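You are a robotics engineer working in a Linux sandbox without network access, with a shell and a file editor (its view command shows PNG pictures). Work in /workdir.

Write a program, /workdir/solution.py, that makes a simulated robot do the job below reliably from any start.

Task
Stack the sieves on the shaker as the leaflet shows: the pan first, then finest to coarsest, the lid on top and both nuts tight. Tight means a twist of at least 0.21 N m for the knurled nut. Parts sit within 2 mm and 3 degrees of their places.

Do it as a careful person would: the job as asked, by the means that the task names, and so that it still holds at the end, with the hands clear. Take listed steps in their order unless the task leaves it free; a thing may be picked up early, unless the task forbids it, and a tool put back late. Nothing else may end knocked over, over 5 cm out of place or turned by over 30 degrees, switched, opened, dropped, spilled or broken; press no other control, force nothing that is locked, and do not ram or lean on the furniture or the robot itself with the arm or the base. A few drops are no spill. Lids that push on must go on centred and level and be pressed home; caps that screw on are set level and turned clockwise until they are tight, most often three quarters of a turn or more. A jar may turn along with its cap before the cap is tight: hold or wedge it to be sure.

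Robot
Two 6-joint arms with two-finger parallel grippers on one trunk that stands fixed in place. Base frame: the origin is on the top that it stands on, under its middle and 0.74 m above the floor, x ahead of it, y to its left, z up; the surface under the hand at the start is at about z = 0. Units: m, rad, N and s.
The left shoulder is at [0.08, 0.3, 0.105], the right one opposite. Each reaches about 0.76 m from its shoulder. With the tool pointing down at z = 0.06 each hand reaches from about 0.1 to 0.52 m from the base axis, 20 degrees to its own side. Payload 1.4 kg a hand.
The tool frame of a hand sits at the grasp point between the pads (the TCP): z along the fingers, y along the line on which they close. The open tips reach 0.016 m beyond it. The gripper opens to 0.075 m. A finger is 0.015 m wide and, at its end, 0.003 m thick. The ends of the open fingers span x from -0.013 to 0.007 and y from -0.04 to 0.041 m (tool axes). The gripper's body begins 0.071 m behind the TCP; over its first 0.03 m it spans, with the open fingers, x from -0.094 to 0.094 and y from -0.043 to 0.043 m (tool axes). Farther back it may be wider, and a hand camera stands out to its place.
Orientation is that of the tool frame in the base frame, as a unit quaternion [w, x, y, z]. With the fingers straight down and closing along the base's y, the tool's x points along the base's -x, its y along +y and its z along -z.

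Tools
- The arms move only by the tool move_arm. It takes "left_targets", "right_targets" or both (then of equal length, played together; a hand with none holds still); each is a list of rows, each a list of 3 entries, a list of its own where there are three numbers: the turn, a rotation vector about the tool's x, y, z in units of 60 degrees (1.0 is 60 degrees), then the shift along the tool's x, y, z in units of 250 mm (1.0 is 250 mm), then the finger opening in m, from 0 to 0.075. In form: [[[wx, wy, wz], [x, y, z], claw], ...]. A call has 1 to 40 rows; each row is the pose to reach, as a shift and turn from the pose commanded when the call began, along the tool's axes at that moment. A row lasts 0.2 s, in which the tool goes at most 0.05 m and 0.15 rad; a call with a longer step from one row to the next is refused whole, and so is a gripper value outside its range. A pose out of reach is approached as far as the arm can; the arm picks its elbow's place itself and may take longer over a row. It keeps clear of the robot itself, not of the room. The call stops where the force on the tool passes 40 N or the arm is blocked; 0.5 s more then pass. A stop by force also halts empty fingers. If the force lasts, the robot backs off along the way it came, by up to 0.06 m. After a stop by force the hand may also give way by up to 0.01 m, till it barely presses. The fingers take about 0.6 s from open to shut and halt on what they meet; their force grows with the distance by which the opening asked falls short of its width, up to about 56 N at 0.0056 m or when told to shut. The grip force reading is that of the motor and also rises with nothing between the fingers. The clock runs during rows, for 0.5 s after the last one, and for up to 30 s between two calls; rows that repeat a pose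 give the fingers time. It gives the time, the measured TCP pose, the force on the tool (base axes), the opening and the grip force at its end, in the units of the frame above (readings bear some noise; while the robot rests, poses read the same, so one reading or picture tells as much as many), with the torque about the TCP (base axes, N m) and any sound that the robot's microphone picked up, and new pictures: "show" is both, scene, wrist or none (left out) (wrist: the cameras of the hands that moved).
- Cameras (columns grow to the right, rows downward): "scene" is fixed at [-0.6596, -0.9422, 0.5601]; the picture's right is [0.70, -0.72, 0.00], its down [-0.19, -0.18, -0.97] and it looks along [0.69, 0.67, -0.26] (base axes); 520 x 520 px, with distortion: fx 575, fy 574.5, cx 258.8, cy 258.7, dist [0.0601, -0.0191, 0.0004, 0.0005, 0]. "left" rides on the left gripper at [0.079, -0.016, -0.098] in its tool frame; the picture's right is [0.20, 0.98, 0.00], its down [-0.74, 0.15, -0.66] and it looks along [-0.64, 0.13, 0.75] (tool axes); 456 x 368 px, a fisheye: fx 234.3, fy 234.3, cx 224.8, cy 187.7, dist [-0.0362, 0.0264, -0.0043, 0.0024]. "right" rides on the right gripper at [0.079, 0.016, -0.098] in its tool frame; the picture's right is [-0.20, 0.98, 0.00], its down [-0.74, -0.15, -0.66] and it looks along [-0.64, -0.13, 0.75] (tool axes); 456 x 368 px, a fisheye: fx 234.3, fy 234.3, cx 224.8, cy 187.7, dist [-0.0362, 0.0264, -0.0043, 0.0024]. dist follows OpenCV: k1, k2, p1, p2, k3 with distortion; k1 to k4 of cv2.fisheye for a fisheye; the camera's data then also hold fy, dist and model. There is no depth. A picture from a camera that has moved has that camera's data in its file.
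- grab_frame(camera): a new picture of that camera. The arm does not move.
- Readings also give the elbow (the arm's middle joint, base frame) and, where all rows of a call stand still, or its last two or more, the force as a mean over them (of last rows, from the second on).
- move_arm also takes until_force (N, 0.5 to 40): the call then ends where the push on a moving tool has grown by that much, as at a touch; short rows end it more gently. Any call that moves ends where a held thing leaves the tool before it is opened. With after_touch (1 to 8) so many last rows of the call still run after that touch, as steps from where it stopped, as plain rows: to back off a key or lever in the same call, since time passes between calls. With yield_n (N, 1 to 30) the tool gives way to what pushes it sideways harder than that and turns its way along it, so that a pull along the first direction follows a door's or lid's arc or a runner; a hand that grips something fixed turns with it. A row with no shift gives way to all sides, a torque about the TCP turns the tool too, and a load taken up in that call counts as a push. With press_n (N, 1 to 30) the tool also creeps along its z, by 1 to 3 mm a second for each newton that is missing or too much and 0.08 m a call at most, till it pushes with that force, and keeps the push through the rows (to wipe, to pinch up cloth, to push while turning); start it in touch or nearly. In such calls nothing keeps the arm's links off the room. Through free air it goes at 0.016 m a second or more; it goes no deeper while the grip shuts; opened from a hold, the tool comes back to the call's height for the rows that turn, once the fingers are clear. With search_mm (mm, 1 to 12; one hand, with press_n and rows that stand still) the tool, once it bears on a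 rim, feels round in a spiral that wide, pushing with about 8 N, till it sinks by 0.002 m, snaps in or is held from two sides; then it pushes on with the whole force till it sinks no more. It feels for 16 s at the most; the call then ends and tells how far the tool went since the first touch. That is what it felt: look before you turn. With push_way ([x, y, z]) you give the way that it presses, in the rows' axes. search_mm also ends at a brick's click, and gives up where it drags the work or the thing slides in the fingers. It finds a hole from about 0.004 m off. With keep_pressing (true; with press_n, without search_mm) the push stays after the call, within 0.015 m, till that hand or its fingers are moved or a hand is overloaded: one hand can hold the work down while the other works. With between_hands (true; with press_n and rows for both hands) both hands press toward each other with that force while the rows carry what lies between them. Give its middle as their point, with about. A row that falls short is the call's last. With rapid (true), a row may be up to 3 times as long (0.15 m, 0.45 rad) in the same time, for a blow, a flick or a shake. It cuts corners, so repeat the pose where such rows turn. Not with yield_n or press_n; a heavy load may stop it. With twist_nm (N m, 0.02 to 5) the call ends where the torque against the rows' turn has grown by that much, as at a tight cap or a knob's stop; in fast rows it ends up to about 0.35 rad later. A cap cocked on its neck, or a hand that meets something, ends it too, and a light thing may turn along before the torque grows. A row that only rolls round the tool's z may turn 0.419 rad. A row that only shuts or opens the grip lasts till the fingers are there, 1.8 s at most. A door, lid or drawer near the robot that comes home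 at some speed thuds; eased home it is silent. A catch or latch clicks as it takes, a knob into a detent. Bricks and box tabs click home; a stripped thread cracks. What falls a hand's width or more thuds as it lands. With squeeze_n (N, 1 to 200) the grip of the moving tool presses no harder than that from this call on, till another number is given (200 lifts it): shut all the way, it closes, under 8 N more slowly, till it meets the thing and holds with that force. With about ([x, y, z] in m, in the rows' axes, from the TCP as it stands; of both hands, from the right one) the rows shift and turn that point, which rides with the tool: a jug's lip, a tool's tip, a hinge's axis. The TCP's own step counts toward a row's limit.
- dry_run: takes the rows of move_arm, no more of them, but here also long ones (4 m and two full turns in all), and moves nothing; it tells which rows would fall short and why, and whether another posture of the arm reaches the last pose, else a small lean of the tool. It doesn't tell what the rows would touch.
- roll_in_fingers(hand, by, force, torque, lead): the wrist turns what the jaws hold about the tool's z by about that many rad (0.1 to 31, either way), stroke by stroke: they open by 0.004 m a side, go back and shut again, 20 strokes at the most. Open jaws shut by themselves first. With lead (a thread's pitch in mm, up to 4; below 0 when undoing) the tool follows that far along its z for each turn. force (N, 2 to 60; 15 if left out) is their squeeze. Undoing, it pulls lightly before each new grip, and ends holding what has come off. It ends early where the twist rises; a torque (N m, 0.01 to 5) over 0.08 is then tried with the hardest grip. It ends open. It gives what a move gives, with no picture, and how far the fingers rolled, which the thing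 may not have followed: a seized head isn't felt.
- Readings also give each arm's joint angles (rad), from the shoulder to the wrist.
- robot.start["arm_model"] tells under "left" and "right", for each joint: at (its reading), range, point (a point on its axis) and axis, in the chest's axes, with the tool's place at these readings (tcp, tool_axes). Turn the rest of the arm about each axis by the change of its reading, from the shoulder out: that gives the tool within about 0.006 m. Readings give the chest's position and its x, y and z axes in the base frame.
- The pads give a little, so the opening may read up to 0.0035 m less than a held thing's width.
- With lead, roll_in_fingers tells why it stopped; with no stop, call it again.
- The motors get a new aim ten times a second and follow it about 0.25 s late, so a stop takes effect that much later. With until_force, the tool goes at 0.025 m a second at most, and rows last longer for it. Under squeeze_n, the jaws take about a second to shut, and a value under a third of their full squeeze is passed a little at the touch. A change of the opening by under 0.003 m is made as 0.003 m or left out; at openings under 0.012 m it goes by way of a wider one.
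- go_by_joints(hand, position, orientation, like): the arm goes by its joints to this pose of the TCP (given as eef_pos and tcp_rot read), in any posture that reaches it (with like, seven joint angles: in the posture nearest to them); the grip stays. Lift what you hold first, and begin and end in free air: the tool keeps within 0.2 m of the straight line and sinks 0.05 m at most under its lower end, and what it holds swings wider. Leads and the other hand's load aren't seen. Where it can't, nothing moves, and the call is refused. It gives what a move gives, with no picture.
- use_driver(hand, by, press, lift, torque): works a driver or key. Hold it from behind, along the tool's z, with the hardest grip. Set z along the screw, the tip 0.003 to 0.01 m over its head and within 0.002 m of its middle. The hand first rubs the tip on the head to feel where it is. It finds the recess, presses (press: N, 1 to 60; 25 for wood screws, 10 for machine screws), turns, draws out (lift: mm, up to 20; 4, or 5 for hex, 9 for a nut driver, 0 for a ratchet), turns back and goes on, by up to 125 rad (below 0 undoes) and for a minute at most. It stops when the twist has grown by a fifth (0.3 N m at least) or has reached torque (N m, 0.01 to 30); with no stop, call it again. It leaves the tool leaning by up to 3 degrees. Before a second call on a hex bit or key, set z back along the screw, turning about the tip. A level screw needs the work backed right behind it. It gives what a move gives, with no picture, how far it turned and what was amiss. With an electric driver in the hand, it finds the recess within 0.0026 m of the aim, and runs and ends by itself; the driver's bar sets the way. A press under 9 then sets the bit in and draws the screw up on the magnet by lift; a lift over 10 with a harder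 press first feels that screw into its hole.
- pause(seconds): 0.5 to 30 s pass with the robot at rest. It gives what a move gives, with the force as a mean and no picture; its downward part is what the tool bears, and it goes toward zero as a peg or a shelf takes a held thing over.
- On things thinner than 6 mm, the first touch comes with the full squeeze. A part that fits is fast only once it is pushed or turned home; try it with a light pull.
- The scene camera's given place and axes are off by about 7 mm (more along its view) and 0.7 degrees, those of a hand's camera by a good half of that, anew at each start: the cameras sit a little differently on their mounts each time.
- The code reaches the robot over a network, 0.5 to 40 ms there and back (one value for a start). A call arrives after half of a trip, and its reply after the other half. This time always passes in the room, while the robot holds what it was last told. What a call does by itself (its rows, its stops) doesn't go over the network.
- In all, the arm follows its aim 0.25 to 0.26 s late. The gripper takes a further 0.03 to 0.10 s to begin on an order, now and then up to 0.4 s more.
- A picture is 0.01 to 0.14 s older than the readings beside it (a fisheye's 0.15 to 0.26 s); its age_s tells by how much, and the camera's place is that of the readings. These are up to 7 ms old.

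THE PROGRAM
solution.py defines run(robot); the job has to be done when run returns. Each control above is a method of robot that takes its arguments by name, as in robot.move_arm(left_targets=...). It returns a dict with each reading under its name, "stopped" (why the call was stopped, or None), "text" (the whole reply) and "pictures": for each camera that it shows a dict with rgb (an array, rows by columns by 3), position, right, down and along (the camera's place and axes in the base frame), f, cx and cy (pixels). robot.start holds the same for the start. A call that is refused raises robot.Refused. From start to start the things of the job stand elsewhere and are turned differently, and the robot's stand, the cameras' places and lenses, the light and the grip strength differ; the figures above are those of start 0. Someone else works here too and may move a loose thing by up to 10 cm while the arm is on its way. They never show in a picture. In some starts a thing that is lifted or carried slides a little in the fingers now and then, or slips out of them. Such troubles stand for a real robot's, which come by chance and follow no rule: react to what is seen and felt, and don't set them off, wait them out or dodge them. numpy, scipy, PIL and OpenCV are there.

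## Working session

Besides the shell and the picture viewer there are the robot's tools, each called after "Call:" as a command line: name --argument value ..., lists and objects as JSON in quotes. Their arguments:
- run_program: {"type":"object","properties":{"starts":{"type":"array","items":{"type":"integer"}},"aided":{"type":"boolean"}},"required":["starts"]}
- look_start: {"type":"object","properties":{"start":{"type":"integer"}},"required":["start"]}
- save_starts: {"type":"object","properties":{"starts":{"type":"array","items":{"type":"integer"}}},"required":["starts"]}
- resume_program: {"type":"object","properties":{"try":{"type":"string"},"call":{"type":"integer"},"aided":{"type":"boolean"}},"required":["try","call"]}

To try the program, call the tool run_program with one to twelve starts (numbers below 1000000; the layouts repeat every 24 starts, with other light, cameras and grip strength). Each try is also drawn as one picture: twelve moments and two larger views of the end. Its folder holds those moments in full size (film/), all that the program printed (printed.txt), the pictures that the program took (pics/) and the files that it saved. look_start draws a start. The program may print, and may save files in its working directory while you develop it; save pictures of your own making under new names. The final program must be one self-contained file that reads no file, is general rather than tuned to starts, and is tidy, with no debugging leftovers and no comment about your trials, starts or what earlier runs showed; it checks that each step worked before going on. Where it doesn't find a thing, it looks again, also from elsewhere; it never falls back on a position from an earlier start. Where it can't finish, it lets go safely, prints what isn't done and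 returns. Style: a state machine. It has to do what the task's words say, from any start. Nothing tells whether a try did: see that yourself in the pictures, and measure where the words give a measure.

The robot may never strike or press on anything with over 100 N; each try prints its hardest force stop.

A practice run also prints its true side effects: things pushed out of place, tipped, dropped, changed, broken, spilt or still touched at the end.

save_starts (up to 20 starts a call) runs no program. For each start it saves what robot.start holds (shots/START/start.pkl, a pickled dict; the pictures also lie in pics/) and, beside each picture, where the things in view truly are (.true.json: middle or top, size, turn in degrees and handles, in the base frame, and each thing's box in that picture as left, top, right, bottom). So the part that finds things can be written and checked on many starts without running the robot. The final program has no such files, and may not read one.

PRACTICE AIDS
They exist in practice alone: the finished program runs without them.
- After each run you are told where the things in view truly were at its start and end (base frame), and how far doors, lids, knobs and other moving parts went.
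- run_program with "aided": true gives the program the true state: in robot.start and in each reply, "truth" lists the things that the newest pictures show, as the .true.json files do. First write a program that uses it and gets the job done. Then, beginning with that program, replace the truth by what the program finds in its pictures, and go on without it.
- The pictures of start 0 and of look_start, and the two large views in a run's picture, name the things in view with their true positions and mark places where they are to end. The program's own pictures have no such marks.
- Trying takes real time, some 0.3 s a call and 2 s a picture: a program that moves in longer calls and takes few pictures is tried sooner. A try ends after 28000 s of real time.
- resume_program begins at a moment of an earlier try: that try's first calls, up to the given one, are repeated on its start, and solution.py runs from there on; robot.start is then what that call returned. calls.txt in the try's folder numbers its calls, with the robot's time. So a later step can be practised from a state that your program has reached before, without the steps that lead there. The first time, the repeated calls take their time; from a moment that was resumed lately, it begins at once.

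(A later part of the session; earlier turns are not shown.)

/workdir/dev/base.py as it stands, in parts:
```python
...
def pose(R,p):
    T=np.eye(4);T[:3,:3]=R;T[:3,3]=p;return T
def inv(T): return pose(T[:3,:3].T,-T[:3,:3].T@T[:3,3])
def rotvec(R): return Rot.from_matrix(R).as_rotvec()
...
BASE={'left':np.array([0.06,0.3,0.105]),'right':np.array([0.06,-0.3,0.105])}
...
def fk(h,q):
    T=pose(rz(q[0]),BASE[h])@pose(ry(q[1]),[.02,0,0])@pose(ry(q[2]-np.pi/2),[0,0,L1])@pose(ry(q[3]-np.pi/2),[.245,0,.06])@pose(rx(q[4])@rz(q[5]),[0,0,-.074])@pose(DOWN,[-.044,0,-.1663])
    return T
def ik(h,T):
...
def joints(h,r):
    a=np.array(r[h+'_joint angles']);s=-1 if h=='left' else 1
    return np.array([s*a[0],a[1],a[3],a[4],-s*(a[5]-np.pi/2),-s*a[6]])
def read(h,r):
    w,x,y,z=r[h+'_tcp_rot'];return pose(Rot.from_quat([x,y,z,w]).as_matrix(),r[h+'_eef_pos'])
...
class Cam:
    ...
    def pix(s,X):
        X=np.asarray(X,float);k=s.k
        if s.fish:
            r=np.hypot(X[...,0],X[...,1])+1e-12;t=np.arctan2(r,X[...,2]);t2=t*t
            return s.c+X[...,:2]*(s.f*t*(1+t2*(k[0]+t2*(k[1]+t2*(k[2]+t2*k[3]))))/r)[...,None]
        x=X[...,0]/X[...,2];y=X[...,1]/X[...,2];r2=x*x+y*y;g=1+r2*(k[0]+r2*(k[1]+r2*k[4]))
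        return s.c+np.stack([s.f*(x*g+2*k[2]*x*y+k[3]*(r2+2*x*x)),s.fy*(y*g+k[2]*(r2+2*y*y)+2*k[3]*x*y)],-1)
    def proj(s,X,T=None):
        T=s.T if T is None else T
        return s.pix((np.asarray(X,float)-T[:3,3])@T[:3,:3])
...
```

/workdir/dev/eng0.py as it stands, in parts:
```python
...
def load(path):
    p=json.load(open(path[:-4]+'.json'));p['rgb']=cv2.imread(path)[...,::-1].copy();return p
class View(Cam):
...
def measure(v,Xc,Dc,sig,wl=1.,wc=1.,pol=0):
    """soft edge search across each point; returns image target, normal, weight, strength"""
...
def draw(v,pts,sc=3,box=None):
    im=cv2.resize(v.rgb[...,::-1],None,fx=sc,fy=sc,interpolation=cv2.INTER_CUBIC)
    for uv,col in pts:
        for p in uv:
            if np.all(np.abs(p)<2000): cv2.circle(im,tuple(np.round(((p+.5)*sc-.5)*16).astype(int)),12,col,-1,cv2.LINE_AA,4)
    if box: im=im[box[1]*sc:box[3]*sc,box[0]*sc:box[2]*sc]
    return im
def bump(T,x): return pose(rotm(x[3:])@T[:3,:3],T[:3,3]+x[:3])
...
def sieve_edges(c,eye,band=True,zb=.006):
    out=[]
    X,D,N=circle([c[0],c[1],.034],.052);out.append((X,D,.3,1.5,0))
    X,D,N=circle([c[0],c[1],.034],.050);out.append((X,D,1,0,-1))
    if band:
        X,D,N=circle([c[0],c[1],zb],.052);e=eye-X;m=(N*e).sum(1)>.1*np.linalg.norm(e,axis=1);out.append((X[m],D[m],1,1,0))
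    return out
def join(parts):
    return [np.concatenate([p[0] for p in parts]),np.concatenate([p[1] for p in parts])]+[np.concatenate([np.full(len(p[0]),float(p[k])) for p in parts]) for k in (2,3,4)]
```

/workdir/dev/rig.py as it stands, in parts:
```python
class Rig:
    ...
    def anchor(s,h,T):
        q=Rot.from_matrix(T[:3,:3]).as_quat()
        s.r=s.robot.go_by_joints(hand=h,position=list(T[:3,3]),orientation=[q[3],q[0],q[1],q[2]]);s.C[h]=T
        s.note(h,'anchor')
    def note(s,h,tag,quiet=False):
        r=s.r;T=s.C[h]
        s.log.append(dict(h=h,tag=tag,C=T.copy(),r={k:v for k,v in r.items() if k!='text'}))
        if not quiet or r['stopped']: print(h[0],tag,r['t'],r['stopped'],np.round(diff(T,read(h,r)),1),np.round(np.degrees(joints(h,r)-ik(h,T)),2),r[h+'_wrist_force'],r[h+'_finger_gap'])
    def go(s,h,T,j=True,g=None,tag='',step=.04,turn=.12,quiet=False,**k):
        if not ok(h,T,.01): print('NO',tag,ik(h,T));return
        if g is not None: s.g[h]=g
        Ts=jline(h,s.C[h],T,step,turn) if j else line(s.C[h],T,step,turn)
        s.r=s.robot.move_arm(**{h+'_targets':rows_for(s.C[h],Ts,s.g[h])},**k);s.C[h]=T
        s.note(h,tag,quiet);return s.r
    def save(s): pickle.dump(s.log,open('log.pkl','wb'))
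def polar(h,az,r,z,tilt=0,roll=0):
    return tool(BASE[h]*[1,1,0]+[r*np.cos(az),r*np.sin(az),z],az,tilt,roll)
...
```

View /workdir/view/a.png

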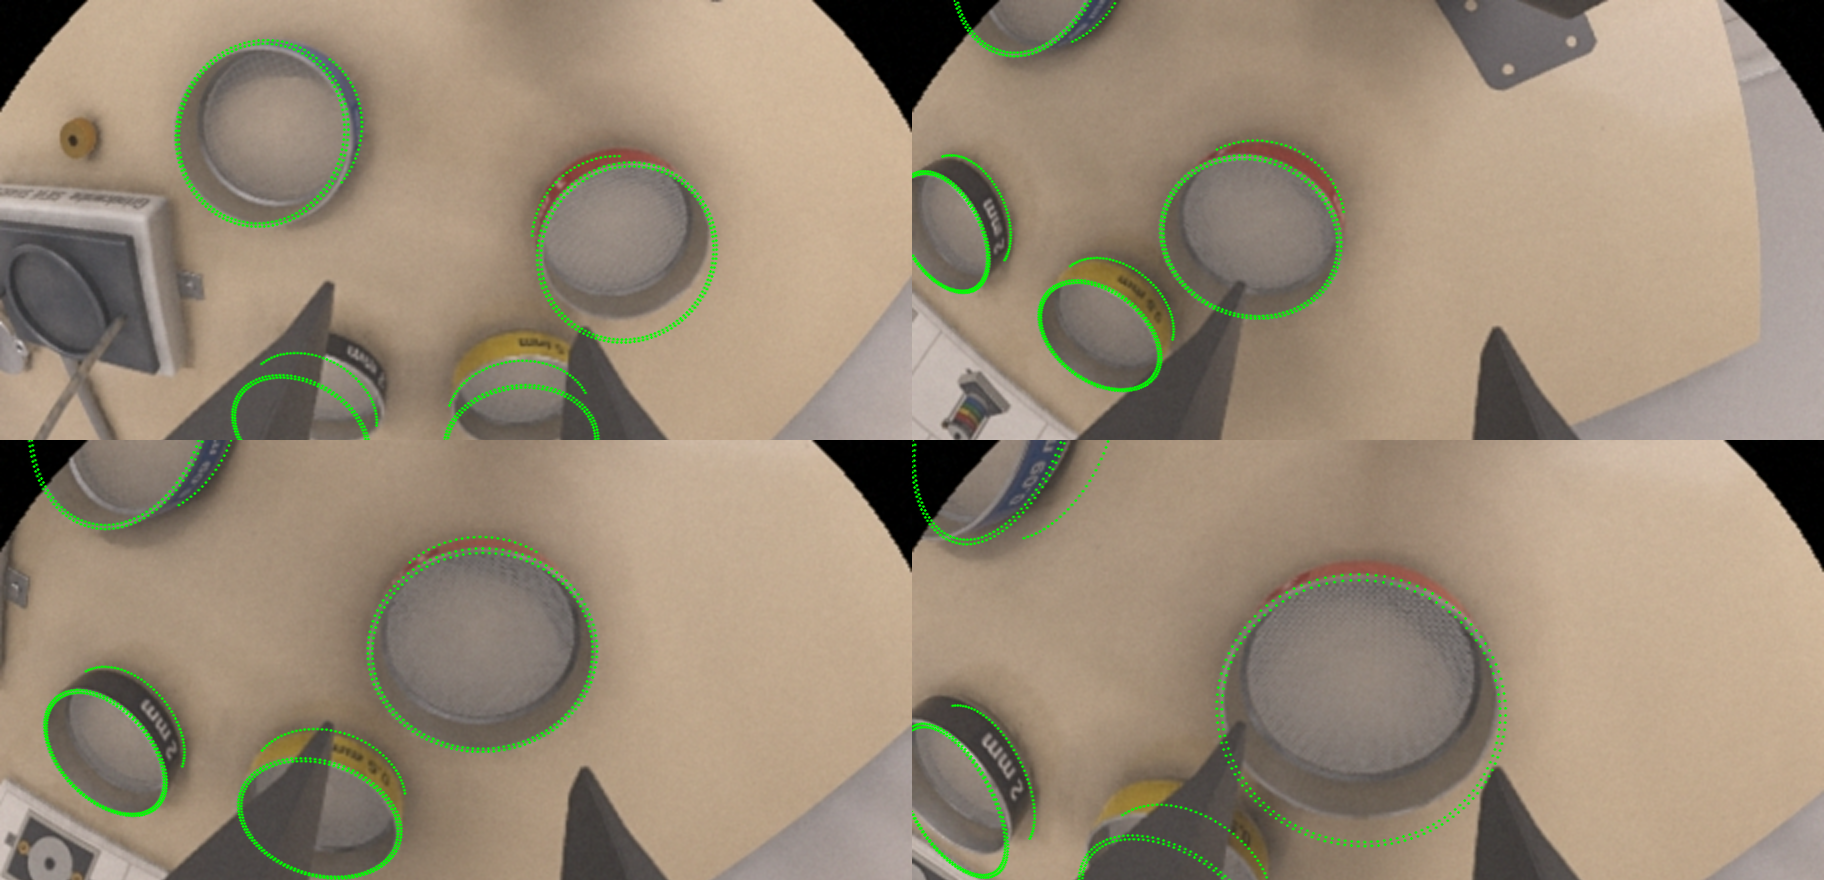

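```bash
cd /workdir; cat > dev/w.py <<'E'
import pickle,sys,numpy as np
from PIL import Image,ImageDraw
M=Image.new('RGB',(228*8,150*6))
for s in range(24):
  d=pickle.load(open(f'shots/{s}/start.pkl','rb'))
  for k,h in enumerate(('left','right')):
    i=2*s+k
    im=Image.fromarray(d['pictures'][h]['rgb'][:300]).resize((228,150),Image.LANCZOS); ImageDraw.Draw(im).text((2,2),str(s),fill='red')
    M.paste(im,(228*(i%8),150*(i//8)))
M.save('view/a.png')
E
python3 dev/w.py
```

```text
(no output)
```

View /workdir/view/a.png

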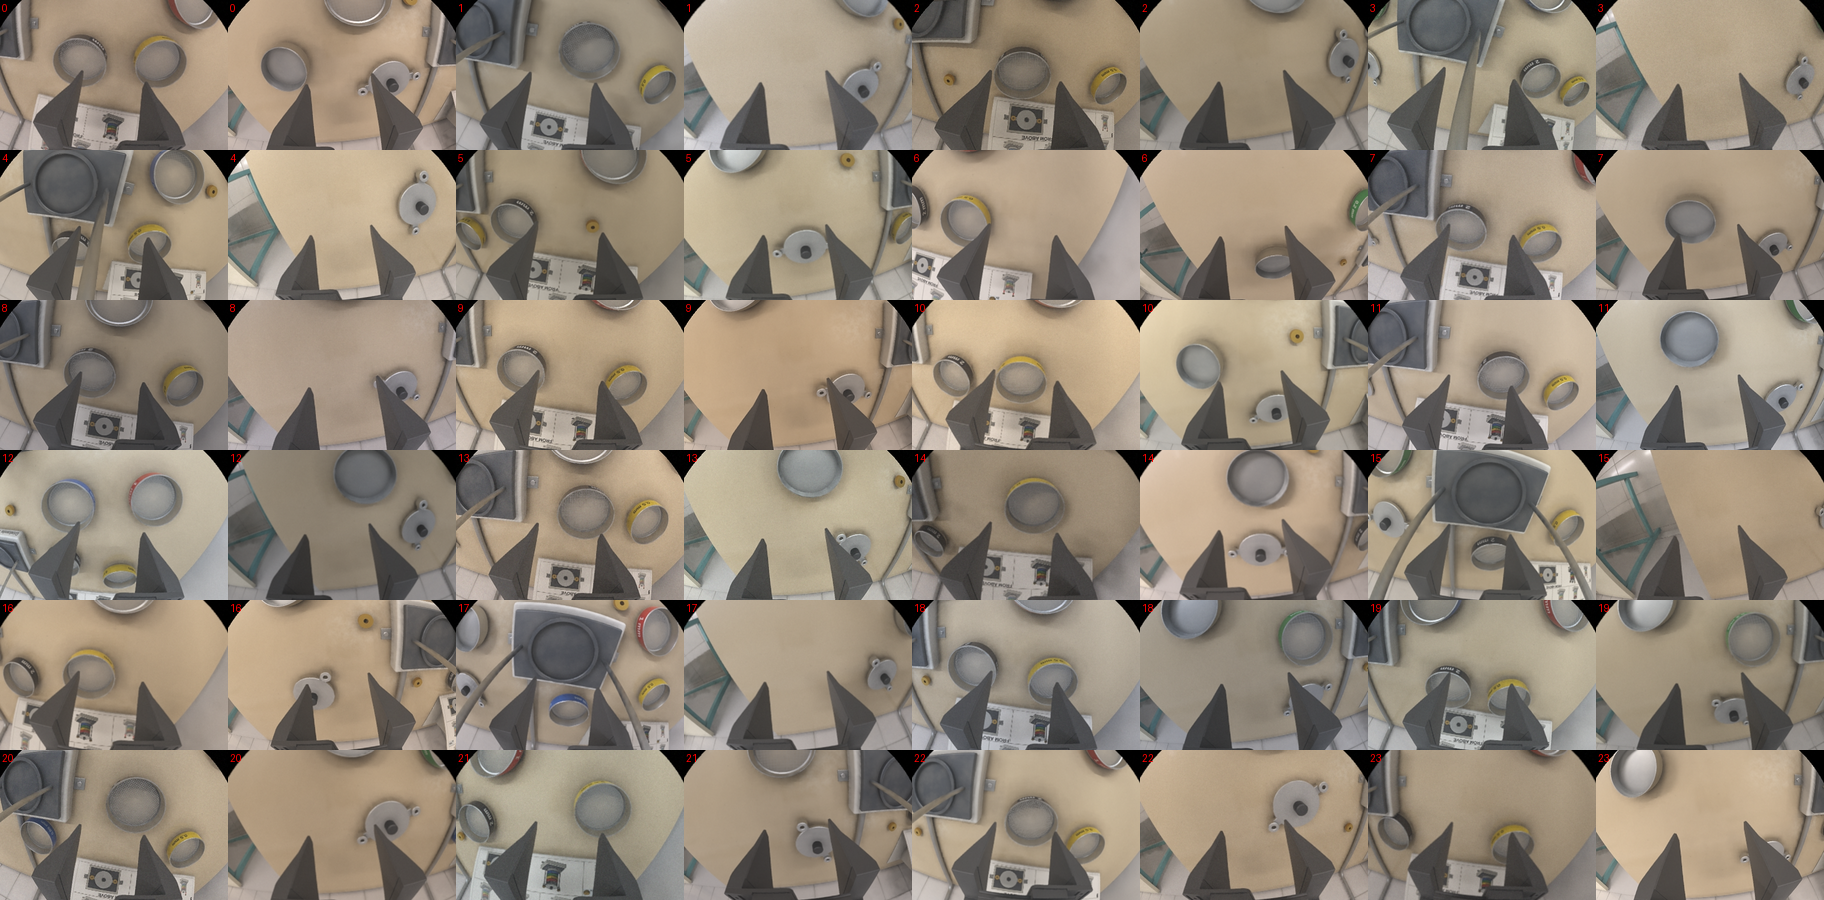

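```bash
cd /workdir; cat dev/base.py dev/rig.py > solution.py; cat >> solution.py <<'E'
def run(robot):
    g=Rig(robot)
    for h in BASE:
        g.anchor(h,polar(h,0,.25,.16))
    for h in BASE:
        s=1 if h=='left' else -1
        g.go(h,polar(h,1.2*s,.3,.12,-.2),quiet=True)
        for gap in (.075,.056,.038,.019,0.):
            g.go(h,g.C[h],g=gap,quiet=True);g.go(h,g.C[h],g=gap,tag='finger',show='wrist',quiet=True)
        g.go(h,polar(h,0,.2,.16),quiet=True,g=.075)
    for h,az in (('left',-.743),('right',.793)):
        for da,rr,z,tl,ro in [(0,.22,.16,0,0),(0,.31,.16,0,0),(0,.3,.1,.3,0),(0,.3,.2,.3,0),(0,.32,.25,.45,0),(0,.35,.3,.6,0),(0,.42,.3,.55,0),(0,.48,.3,.6,0),(0,.33,.3,.6,0),(0,.22,.16,0,0)]:
            g.go(h,polar(h,az+da,rr,z,tl,ro),show='wrist',tag='shaker',quiet=True)
        g.go(h,polar(h,0,.2,.16),quiet=True)
    g.go('left',polar('left',-1.25,.33,.18,.8),quiet=True)
    for ro in (0,np.pi/2,-np.pi/2):
        g.go('right',polar('right',1.25,.16,.1,0,ro),quiet=True)
        r=robot.grab_frame(camera='left');g.r=dict(g.r,pictures=r['pictures']);g.note('right','hand',True)
    g.go('right',polar('right',0,.2,.16),quiet=True)
    h='left';T=polar(h,-.6,.3,.2,.45);g.go(h,T);q=ik(h,T)
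    for d in list(np.arange(0,2.01,.2))+list(np.arange(1.8,-2.01,-.2))+list(np.arange(-1.8,.5,.2)):
        g.go(h,fk(h,q+np.radians(d)*np.array([1,1,-1,1,1,1])),tag='sweep',quiet=True)
    g.save()
E
```

```text
(no output)
```

Call:
run_program --starts '[0]'

```text
start 0: the program ran to its end; ended at 90 s after 94 calls; force stops 0; side effects: none; picture: runs/006_start0/film.png
truly, at the start (base frame, m): sieve pan middle [0.405, -0.407, 0.017], turned 177.0 degrees; blue sieve middle [0.236, 0.183, 0.017], turned -61.0 degrees; green sieve middle [0.299, -0.246, 0.017], turned -84.0 degrees; yellow sieve middle [0.392, 0.381, 0.017], turned -91.0 degrees; red sieve middle [0.248, 0.393, 0.017], turned -2.0 degrees; black sieve middle [0.432, 0.231, 0.017], turned -131.0 degrees; clamp lid middle [0.486, -0.186, 0.019], turned 100.0 degrees; knurled nut middle [0.3, -0.147, 0.008], turned -75.0 degrees; knurled nut middle [0.25, 0.032, 0.008], turned -48.0 degrees; leaflet middle [0.67, 0.312, 0.133], turned -90.0 degrees
truly, at the end (base frame, m): sieve pan middle [0.405, -0.407, 0.017], turned 177.0 degrees; blue sieve middle [0.236, 0.183, 0.017], turned -61.0 degrees; green sieve middle [0.299, -0.246, 0.017], turned -84.0 degrees; yellow sieve middle [0.392, 0.381, 0.017], turned -91.0 degrees; red sieve middle [0.248, 0.393, 0.017], turned -2.0 degrees; black sieve middle [0.432, 0.231, 0.017], turned -131.0 degrees; clamp lid middle [0.486, -0.186, 0.019], turned 100.0 degrees; knurled nut middle [0.3, -0.147, 0.008], turned -75.0 degrees; knurled nut middle [0.25, 0.032, 0.008], turned -48.0 degrees; leaflet middle [0.67, 0.312, 0.133], turned -90.0 degrees
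l anchor 1.0 None [ 7.9 -4.5  4.8 -0.6 -2.1  0.1] [-0.52  0.2  -1.59 -0.54 -0.62  0.69] [-0.6, -0.8, 1.2] 0.0749
r anchor 1.9 None [ 6.6  2.6  5.2  0.5 -1.5 -0.3] [ 0.29  0.32 -1.71 -0.13  0.39 -0.57] [-0.6, 0.5, 1.5] 0.0749
NO  [1.2    0.4663 1.321  1.5542 0.     0.    ]
NO  [-1.2     0.4663  1.321   1.5542 -0.     -0.    ]
NO shaker None
NO shaker None
NO shaker None
NO shaker None
l  58.1 None [-0.1 -3.4 -0.6 -0.2 -1.2 -0.6] [-0.8  -0.77  1.11 -1.52  0.53 -0.  ] [-2.3, 1.6, -1.3] 0.0749
```

```bash
cd /workdir; cat > dev/t2.py <<'E'
import sys;sys.path.insert(0,'/workdir/dev')
from eng0 import *
log=pickle.load(open('runs/006_start0/log.pkl','rb'))
S=[e for e in log if e['tag']=='sweep'];q0=ik('left',S[0]['C'])
for e in S[::2]: print(np.round(np.degrees(ik('left',e['C'])-q0)[0],1),np.round(np.degrees(joints('left',e['r'])-q0),2),e['r']['left_wrist_force'])
ims=[p['rgb'][...,::-1] for e in log if e['tag'] in('shaker','hand') for p in e['r']['pictures'].values()]
print(len(ims))
ims=[ims[i] for i in (0,1,2,3,4,5,9,11,13,16,17,18)]
cv2.imwrite('view/a.png',np.vstack([np.hstack(ims[i:i+4]) for i in (0,4,8)]))
E
python3 dev/t2.py
```

```text
0.0 [-0.8  -0.43  0.83 -0.6   0.53 -0.  ] [-1.7, -0.5, -1.7]
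0.4 [ 0.    0.03  0.42 -0.2   0.53 -0.  ] [-1.1, -0.2, -1.9]
0.8 [ 0.17  0.26  0.31 -0.09  0.7   0.29] [-1.0, 0.9, -2.0]
1.2 [0.57 0.37 0.14 0.2  0.7  0.69] [-1.5, -0.4, -1.2]
1.6 [ 1.09  0.66 -0.09  0.43  1.1   0.97] [-2.3, 0.3, -1.7]
2.0 [ 1.6   1.35 -0.89  1.23  1.39  1.32] [-0.9, -0.7, -1.1]
1.6 [ 1.6   1.35 -0.95  1.23  1.39  1.6 ] [-0.2, 1.2, -1.0]
1.2 [ 1.38  1.23 -0.89  1.23  1.27  1.6 ] [0.2, -1.0, 0.3]
0.8 [ 1.26  1.23 -0.89  1.23  1.21  1.2 ] [0.9, -0.7, 1.2]
0.4 [ 0.69  1.23 -0.89  1.23  1.21  0.97] [1.0, 0.0, -0.2]
0.0 [ 0.57  0.72 -0.78  0.89  0.58  0.52] [1.4, -0.1, 1.7]
-0.4 [ 0.06  0.26 -0.55  0.71  0.41  0.17] [2.2, -0.7, 0.9]
-0.8 [-0.23  0.26 -0.49  0.6  -0.27 -0.4 ] [1.2, -0.7, 1.7]
-1.2 [-0.74 -0.14  0.02  0.03 -0.68 -0.57] [0.8, -0.6, 0.8]
-1.6 [-1.2  -0.66  0.65 -0.49 -0.79 -0.8 ] [1.8, -0.3, 0.4]
-2.0 [-1.6  -0.94  0.94 -0.89 -1.19 -1.09] [1.2, 0.0, 0.5]
-1.6 [-1.6  -0.94  0.94 -0.89 -1.19 -1.2 ] [0.8, -0.2, 1.1]
-1.2 [-1.43 -0.83  0.94 -0.89 -1.08 -1.09] [-0.1, 0.7, -0.5]
-0.8 [-1.32 -0.83  0.94 -0.89 -1.02 -1.09] [-0.6, -1.0, -0.2]
-0.4 [-0.92 -0.83  0.94 -0.77 -0.91 -0.69] [-0.7, -0.3, -0.7]
-0.0 [-0.34 -0.26  0.71 -0.72 -0.62 -0.57] [-1.9, 0.5, -2.1]
0.4 [ 0.17 -0.14  0.65 -0.49 -0.27 -0.4 ] [-0.9, 0.7, -1.7]
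19
```

View /workdir/view/a.png

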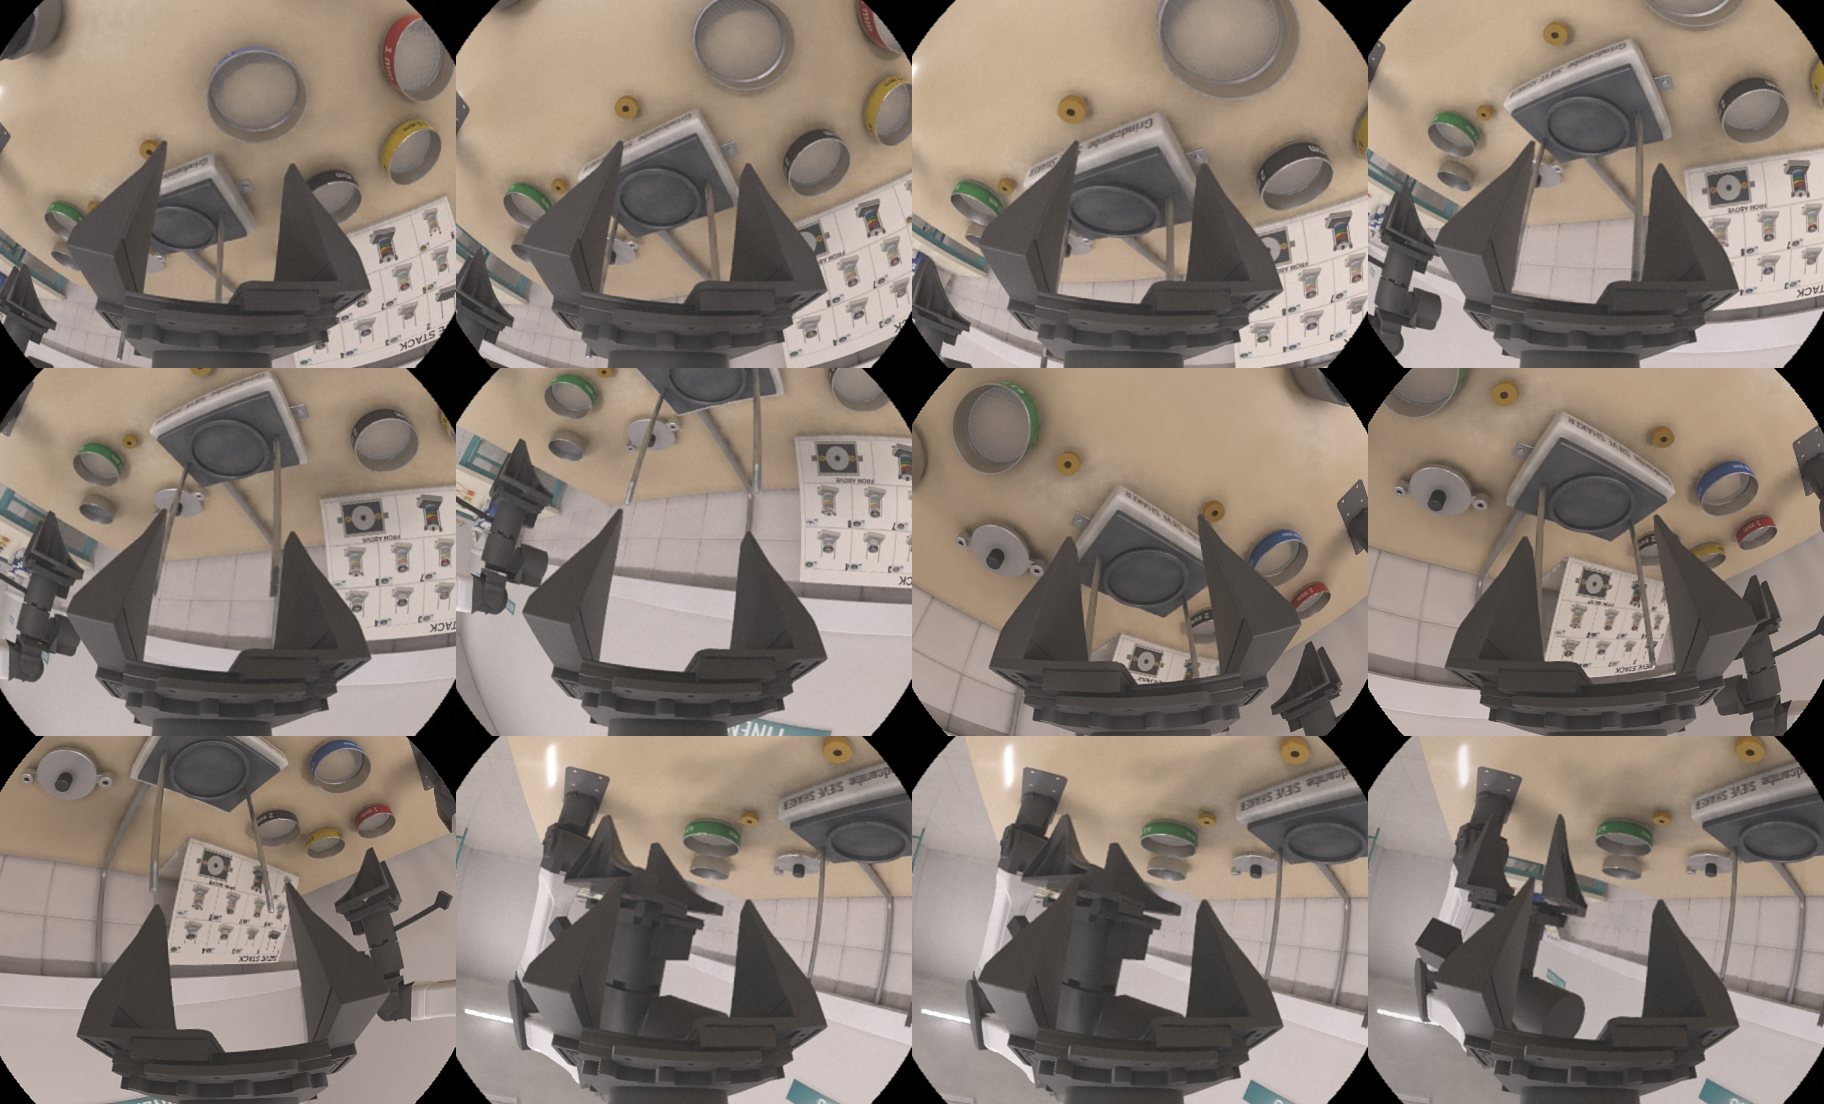

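```bash
cd /workdir; cat > dev/t2.py <<'E'
import sys;sys.path.insert(0,'/workdir/dev')
from eng0 import *
log=pickle.load(open('runs/006_start0/log.pkl','rb'))
for e in log:
    if e['tag'] in('hand',): print(e['r']['t'],np.round(np.degrees(ik(e['h'],e['C']))),np.round(np.degrees(joints(e['h'],e['r']))),[p['age_s'] for p in e['r']['pictures'].values()])
F=[e for e in log if e['tag']=='finger']
print([(e['h'][0],e['r'][e['h']+'_finger_gap']) for e in F])
ims=[cv2.resize(cv2.convertScaleAbs(e['r']['pictures'][e['h']]['rgb'][120:,30:420,::-1],alpha=1.6),None,fx=2,fy=2,interpolation=cv2.INTER_CUBIC) for e in F]
cv2.imwrite('view/a.png',np.vstack([np.hstack([ims[0],ims[2]]),np.hstack([ims[4],ims[9]])]))
E
python3 dev/t2.py
```

```text
49.3 [ 72. -15. 123.  72.  -0.  -0.] [ 61. -13. 119.  74.  -0.   0.] [0.197]
50.2 [ 87. -24. 129.  75.  -0.  75.] [ 61. -13. 119.  74.  -0.   1.] [0.197]
54.6 [ 56. -24. 129.  75.  -0. -75.] [  58.  -28.  129.   78.   -0. -116.] [0.193]
[('l', 0.0749), ('l', 0.0561), ('l', 0.038), ('l', 0.0191), ('l', 0.0), ('r', 0.0749), ('r', 0.0561), ('r', 0.038), ('r', 0.0191), ('r', 0.0)]
```

View /workdir/view/a.png

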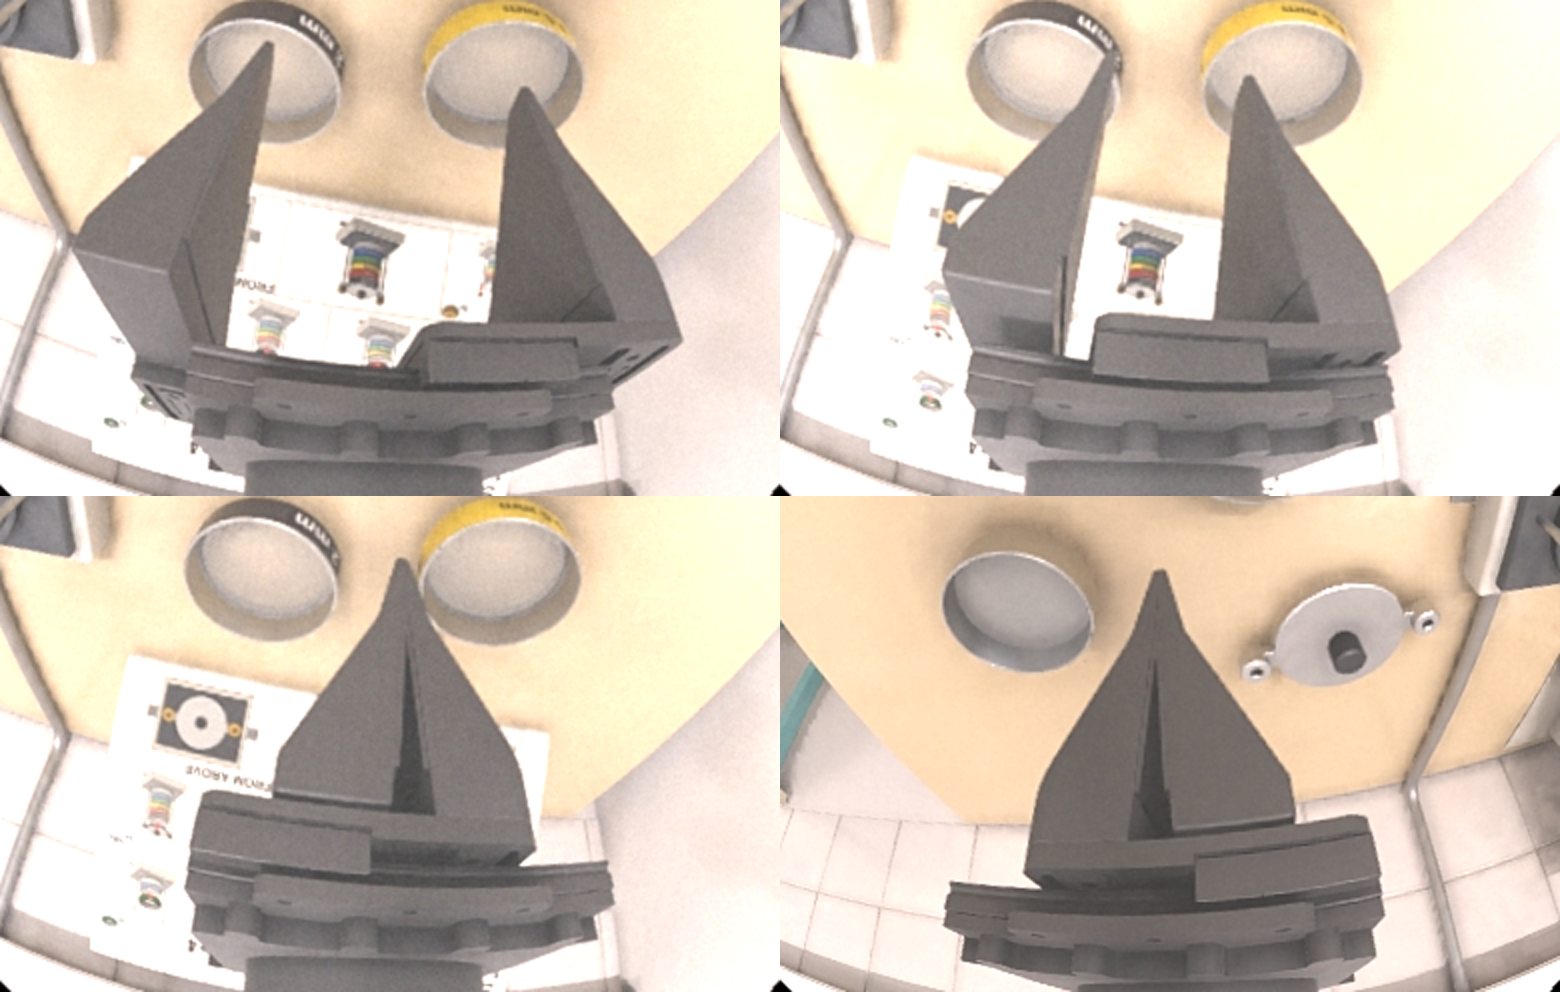

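```bash
cd /workdir; cat > dev/t3.py <<'E'
import sys;sys.path.insert(0,'/workdir/dev')
from eng0 import *
from scipy.optimize import least_squares
log=pickle.load(open('runs/006_start0/log.pkl','rb'))
F=[e for e in log if e['tag']=='finger']
v=Cam(F[0]['r']['pictures']['left'])
Ms={}
for h in BASE:
    A=[]
    for s in range(24):
        d=pickle.load(open(f'shots/{s}/start.pkl','rb'));A.append(inv(read(h,d))@Cam(d['pictures'][h]).T)
    A=np.array(A);print(A.mean(0)[:3],A.std(0)[:3,3]);Ms[h]=A.mean(0)
    print(Rot.from_matrix(Ms[h][:3,:3]).as_euler('ZYZ'))
M=Ms['left']
gaps=[.0749,.038,0]
def tri(name,sg,pts):
    uv=[np.array(p)/2+[30,120]-.25 if p else None for p in pts]
    f=lambda X:np.concatenate([v.proj(X+[0,sg*g/2,0],M)-u for g,u in zip(gaps,uv) if u is not None])
    r=least_squares(f,[0,0,-.03]);print(name,np.round(r.x*1000,1),np.round(r.fun,1))
tri('A tip',-1,[(268,42),(330,58),(399,63)])
tri('A kink',-1,[(88,215),(173,235),(280,254)])
tri('A corner',-1,[(74,240),(163,262),(278,294)])
tri('A inner corner',-1,[(167,270),(272,292),(393,309)])
tri('A base',-1,[(133,358),(187,350),None])
tri('A neck',-1,[(232,88),(303,102),(378,128)])
tri('B tip',1,[(525,88),(468,77),(404,63)])
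tri('B neck',1,[(560,140),(497,130),(425,115)])
tri('B kink',1,[(660,270),(598,268),(522,279)])
tri('B corner',1,[(682,335),(615,345),(535,354)])
tri('B inner',1,[(615,320),(537,322),(435,318)])
tri('B far inner',1,[(492,322),(435,322),None])
tri('B rack end',1,[(430,325),(320,315),(203,297)])
E
python3 dev/t3.py
```

```text
[[ 0.2026 -0.7384 -0.6432  0.0785]
 [ 0.9793  0.1533  0.1325 -0.016 ]
 [ 0.0008 -0.6567  0.7541 -0.0986]] [0.0008 0.0009 0.0006]
[ 2.9385  0.7165 -1.572 ]
[[-0.2024 -0.7386 -0.643   0.0784]
 [ 0.9793 -0.1528 -0.1328  0.0162]
 [-0.0002 -0.6565  0.7543 -0.0982]] [0.0006 0.0005 0.0004]
[-2.938   0.7162 -1.5705]
A tip [ 9.5  0.5 13.2] [-0.4  1.   0.8 -2.1 -0.4  1. ]
A kink [ 10.4 -21.3 -54.2] [-0.6 -0.1  1.   0.  -0.4  0.1]
A corner [ 12.4 -20.5 -61.9] [-1.3  1.3  1.1  2.  -0.2 -3.3]
A inner corner [ 11.8  -1.9 -62.6] [-0.8  0.7  1.2  0.2 -0.5 -0.9]
A base [-77.3 -35.6 -47.8] [ 1.3 -5.  -1.1  5. ]
A neck [ 7.1 -4.  -8.8] [-0.7  3.3  0.   1.8  0.7 -5.1]
B tip [10.   2.1 13.3] [ 0.1 -0.2 -0.1 -0.5 -0.   0.6]
B neck [ 10.8   6.5 -10.1] [ 0.  -0.1  0.1 -0.6 -0.1  0.7]
B kink [  7.9  25.3 -50.2] [-0.3  2.3  0.4  2.8  0.1 -4.5]
B corner [  8.4  24.5 -67.9] [-0.5  2.4  1.2  0.4 -0.5 -2.3]
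B inner [ 10.1   5.9 -63. ] [ 0.4  0.2 -0.5 -0.2  0.2 -0. ]
B far inner [-43.9   4.  -35.8] [-0.   0.7  0.  -0.7]
B rack end [  9.8 -32.4 -64.5] [ 0.2  0.5 -0.5  0.1  0.4 -0.5]
```

```bash
cd /workdir; cat > dev/eng1.py <<'E'
from eng0 import *
MOUNT={h:pose(Rot.from_euler('ZYZ',[s*2.9383,.7163,-np.pi/2]).as_matrix(),[.0785,-s*.016,-.0984]) for h,s in (('left',1),('right',-1))}
FINGER=np.array([[x,y,z] for (x0,x1,y1,z) in [(-.013,.007,.003,.016),(-.025,.008,.007,-.01),(-.075,.008,.026,-.052),(-.088,.009,.026,-.068)] for x in (x0,x1) for y in (0,y1)])
def hand_mask(v,M,gap,grow=5):
    m=np.zeros(v.valid.shape,np.uint8)
    for s in (1,-1):
        F=(FINGER+[0,gap/2,0])*[1,s,1]
        for k in range(3): cv2.fillConvexPoly(m,cv2.convexHull(np.round(v.proj(F[4*k:4*k+8],M)).astype(np.int32)),1)
    P=np.array([[x,y,z] for x in(-.09,.01) for y in np.linspace(-.05,.05,5) for z in(-.063,-.16)])
    cv2.fillConvexPoly(m,cv2.convexHull(np.round(v.proj(P,M)).astype(np.int32)),1)
    v.valid&=cv2.dilate(m,cv2.getStructuringElement(cv2.MORPH_ELLIPSE,(2*grow+1,)*2))==0
def grads(v,sig):
    f=cv2.GaussianBlur(v.im,(0,0),sig);L=f[...,:1]+20
    return np.stack([cv2.Sobel(f,-1,1,0,scale=1/8)/L,cv2.Sobel(f,-1,0,1,scale=1/8)/L],-1)*np.sqrt(1+sig*sig)
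def scan(v,G,Xc,Dc,wl,wc,pol,offs):
    u=v.pix(Xc);t=v.pix(Xc+1e-4*Dc)-u;t/=np.linalg.norm(t,axis=1)[:,None]+1e-12;n=np.c_[t[:,1],-t[:,0]].astype(np.float32);t=t.astype(np.float32)
    U=v.pix((Xc[None]+offs[:,None]).astype(np.float32));i=np.round(U).astype(int);H,W=v.valid.shape
    x=np.clip(i[...,0],0,W-1);y=np.clip(i[...,1],0,H-1);g=G[y,x]
    a=g[...,0]*n[:,0,None]+g[...,1]*n[:,1,None];b=g[...,0]*t[:,0,None]+g[...,1]*t[:,1,None]
    gl=np.where(pol==0,a[...,0],np.maximum(a[...,0]*pol,0))
    S=(wl*gl)**2+wc**2*(a[...,1]**2+a[...,2]**2);B=(wl*b[...,0])**2+wc**2*(b[...,1]**2+b[...,2]**2)
    return np.where(v.valid[y,x],S/(S+6*B+.035**2),.3).mean(1)
def grid(*axes): return np.stack(np.meshgrid(*axes,indexing='ij'),-1).reshape(-1,len(axes))
def fit_obj(v,model,T,sigs,prior=(.03,.06),T0=None):
    """T: object in the camera frame"""
    T0=T.copy() if T0 is None else T0
    for sig in sigs:
        X,D,wl,wc,pol=model(inv(T)[:3,3]);R=T[:3,:3];Y=X@R.T;Xc=Y+T[:3,3]
        tg,n,w,seen=measure(v,Xc,D@R.T,sig,wl,wc,pol)
        u=v.pix(Xc);r=((u-tg)*n).sum(1)
        Jp=np.stack([((v.pix(Xc+e*1e-5)-u)*n).sum(1)/1e-5 for e in np.eye(3)],1);J=np.c_[Jp,np.cross(Y,Jp)]
        P=np.diag(1/np.repeat(prior,3)**2);x0=np.r_[T[:3,3]-T0[:3,3],rotvec(T[:3,:3]@T0[:3,:3].T)]
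        W=w/sig**2/4;H=J.T@(J*W[:,None])
        T=bump(T,-np.linalg.solve(H+P,J.T@(W*r)+P@x0))
    return T,(w.sum()+.25*(~seen).sum())/len(w),seen.mean(),H
def ring_model(band=True):
    return lambda eye:join(sieve_edges([0,0],eye,band))
def locate(v,G,model,T,rad,dz,top=4):
    X,D,wl,wc,pol=model(inv(T)[:3,3]);R=T[:3,:3];Xc=X@R.T+T[:3,3]
    d=np.linalg.norm(T[:3,3]);e=T[:3,3]/d;a=np.cross(e,[0,1,0]);a/=np.linalg.norm(a);B=np.array([a,np.cross(e,a),e])
    st=d/234*1.5;ax=np.arange(-rad,rad+1e-9,st);o=grid(ax,ax,np.arange(-dz,dz+1e-9,d*.03))@B
    k=slice(None,None,3);s=scan(v,G,Xc[k],(D@R.T)[k],wl[k],wc[k],pol[k],o);res=[]
    for _ in range(top):
        j=s.argmax();res.append(fit_obj(v,model,bump(T,np.r_[o[j],0,0,0]),[2.5,2,1.5,1,1,.8],T0=T));s[np.linalg.norm((o-o[j])@B.T*[1,1,.3],axis=1)<st*3]=0
    return max(res,key=lambda r:r[1])
E
cat > dev/t1.py <<'E'
import sys;sys.path.insert(0,'/workdir/dev')
from eng1 import *
log=pickle.load(open('runs/005_start0/log.pkl','rb'))+[e for e in pickle.load(open('runs/006_start0/log.pkl','rb')) if e['tag'] in('shaker','finger')]
tr={t['name']:np.array(t['centre']) for t in json.load(open('shots/0/pics/000_scene.true.json'))['things']}
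ims=[];obs=[]
for k,e in enumerate(log):
    h=e['h'];p=e['r']['pictures'].get(h)
    if p is None: continue
    v=View(p);hand_mask(v,MOUNT[h],e['r'][h+'_finger_gap']);G=grads(v,1.2);pts=[];txt=''
    for n,c in tr.items():
        if 'sieve' not in n: continue
        T=inv(v.T)@pose(np.eye(3),c*[1,1,0]);d=np.linalg.norm(T[:3,3]);m=ring_model('pan' not in n)
        if d>.5 or v.seen(v.proj(m(np.zeros(3))[0],inv(T))).mean()<.5: continue
        r=locate(v,G,m,T,.012+d*.07,d*.12)
        pts.append((v.proj(m(inv(r[0])[:3,3])[0],inv(r[0])),(0,255,0) if r[1]>.5 else (0,0,255)))
        txt+=f' {n[:3]} {r[1]:.2f}/{r[2]:.2f}'
        obs.append((k,h,n,c,r,read(h,e['r']),joints(h,e['r'])))
    ims.append(draw(v,pts,1,(0,0,456,260)))
pickle.dump((obs,log),open('dev/obs.pkl','wb'))
print(len(obs),np.round(sorted(o[4][1] for o in obs),2))
cv2.imwrite('view/a.png',np.vstack([np.hstack(ims[i:i+4]) for i in (0,4,8,12,16)]))
E
time python3 dev/t1.py
```

```text
115 [0.34 0.38 0.41 0.41 0.42 0.43 0.45 0.45 0.45 0.45 0.46 0.46 0.48 0.48 0.49 0.5  0.5  0.5  0.51 0.51 0.51 0.52 0.52 0.53 0.53 0.53 0.54 0.54 0.54 0.54 0.54 0.56 0.56 0.56 0.56 0.56 0.57 0.57 0.57
 0.58 0.58 0.58 0.58 0.59 0.6  0.6  0.6  0.61 0.61 0.61 0.62 0.62 0.63 0.63 0.63 0.63 0.64 0.64 0.64 0.64 0.65 0.65 0.65 0.65 0.65 0.65 0.65 0.65 0.66 0.66 0.66 0.66 0.67 0.67 0.68 0.68 0.68 0.68
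 0.68 0.68 0.69 0.69 0.69 0.7  0.7  0.71 0.71 0.71 0.71 0.71 0.72 0.72 0.72 0.72 0.72 0.72 0.73 0.74 0.74 0.74 0.74 0.75 0.75 0.76 0.76 0.76 0.77 0.77 0.77 0.77 0.77 0.77 0.78 0.79 0.79]
real	0m30.157s
user	0m26.413s
sys	0m3.810s
```

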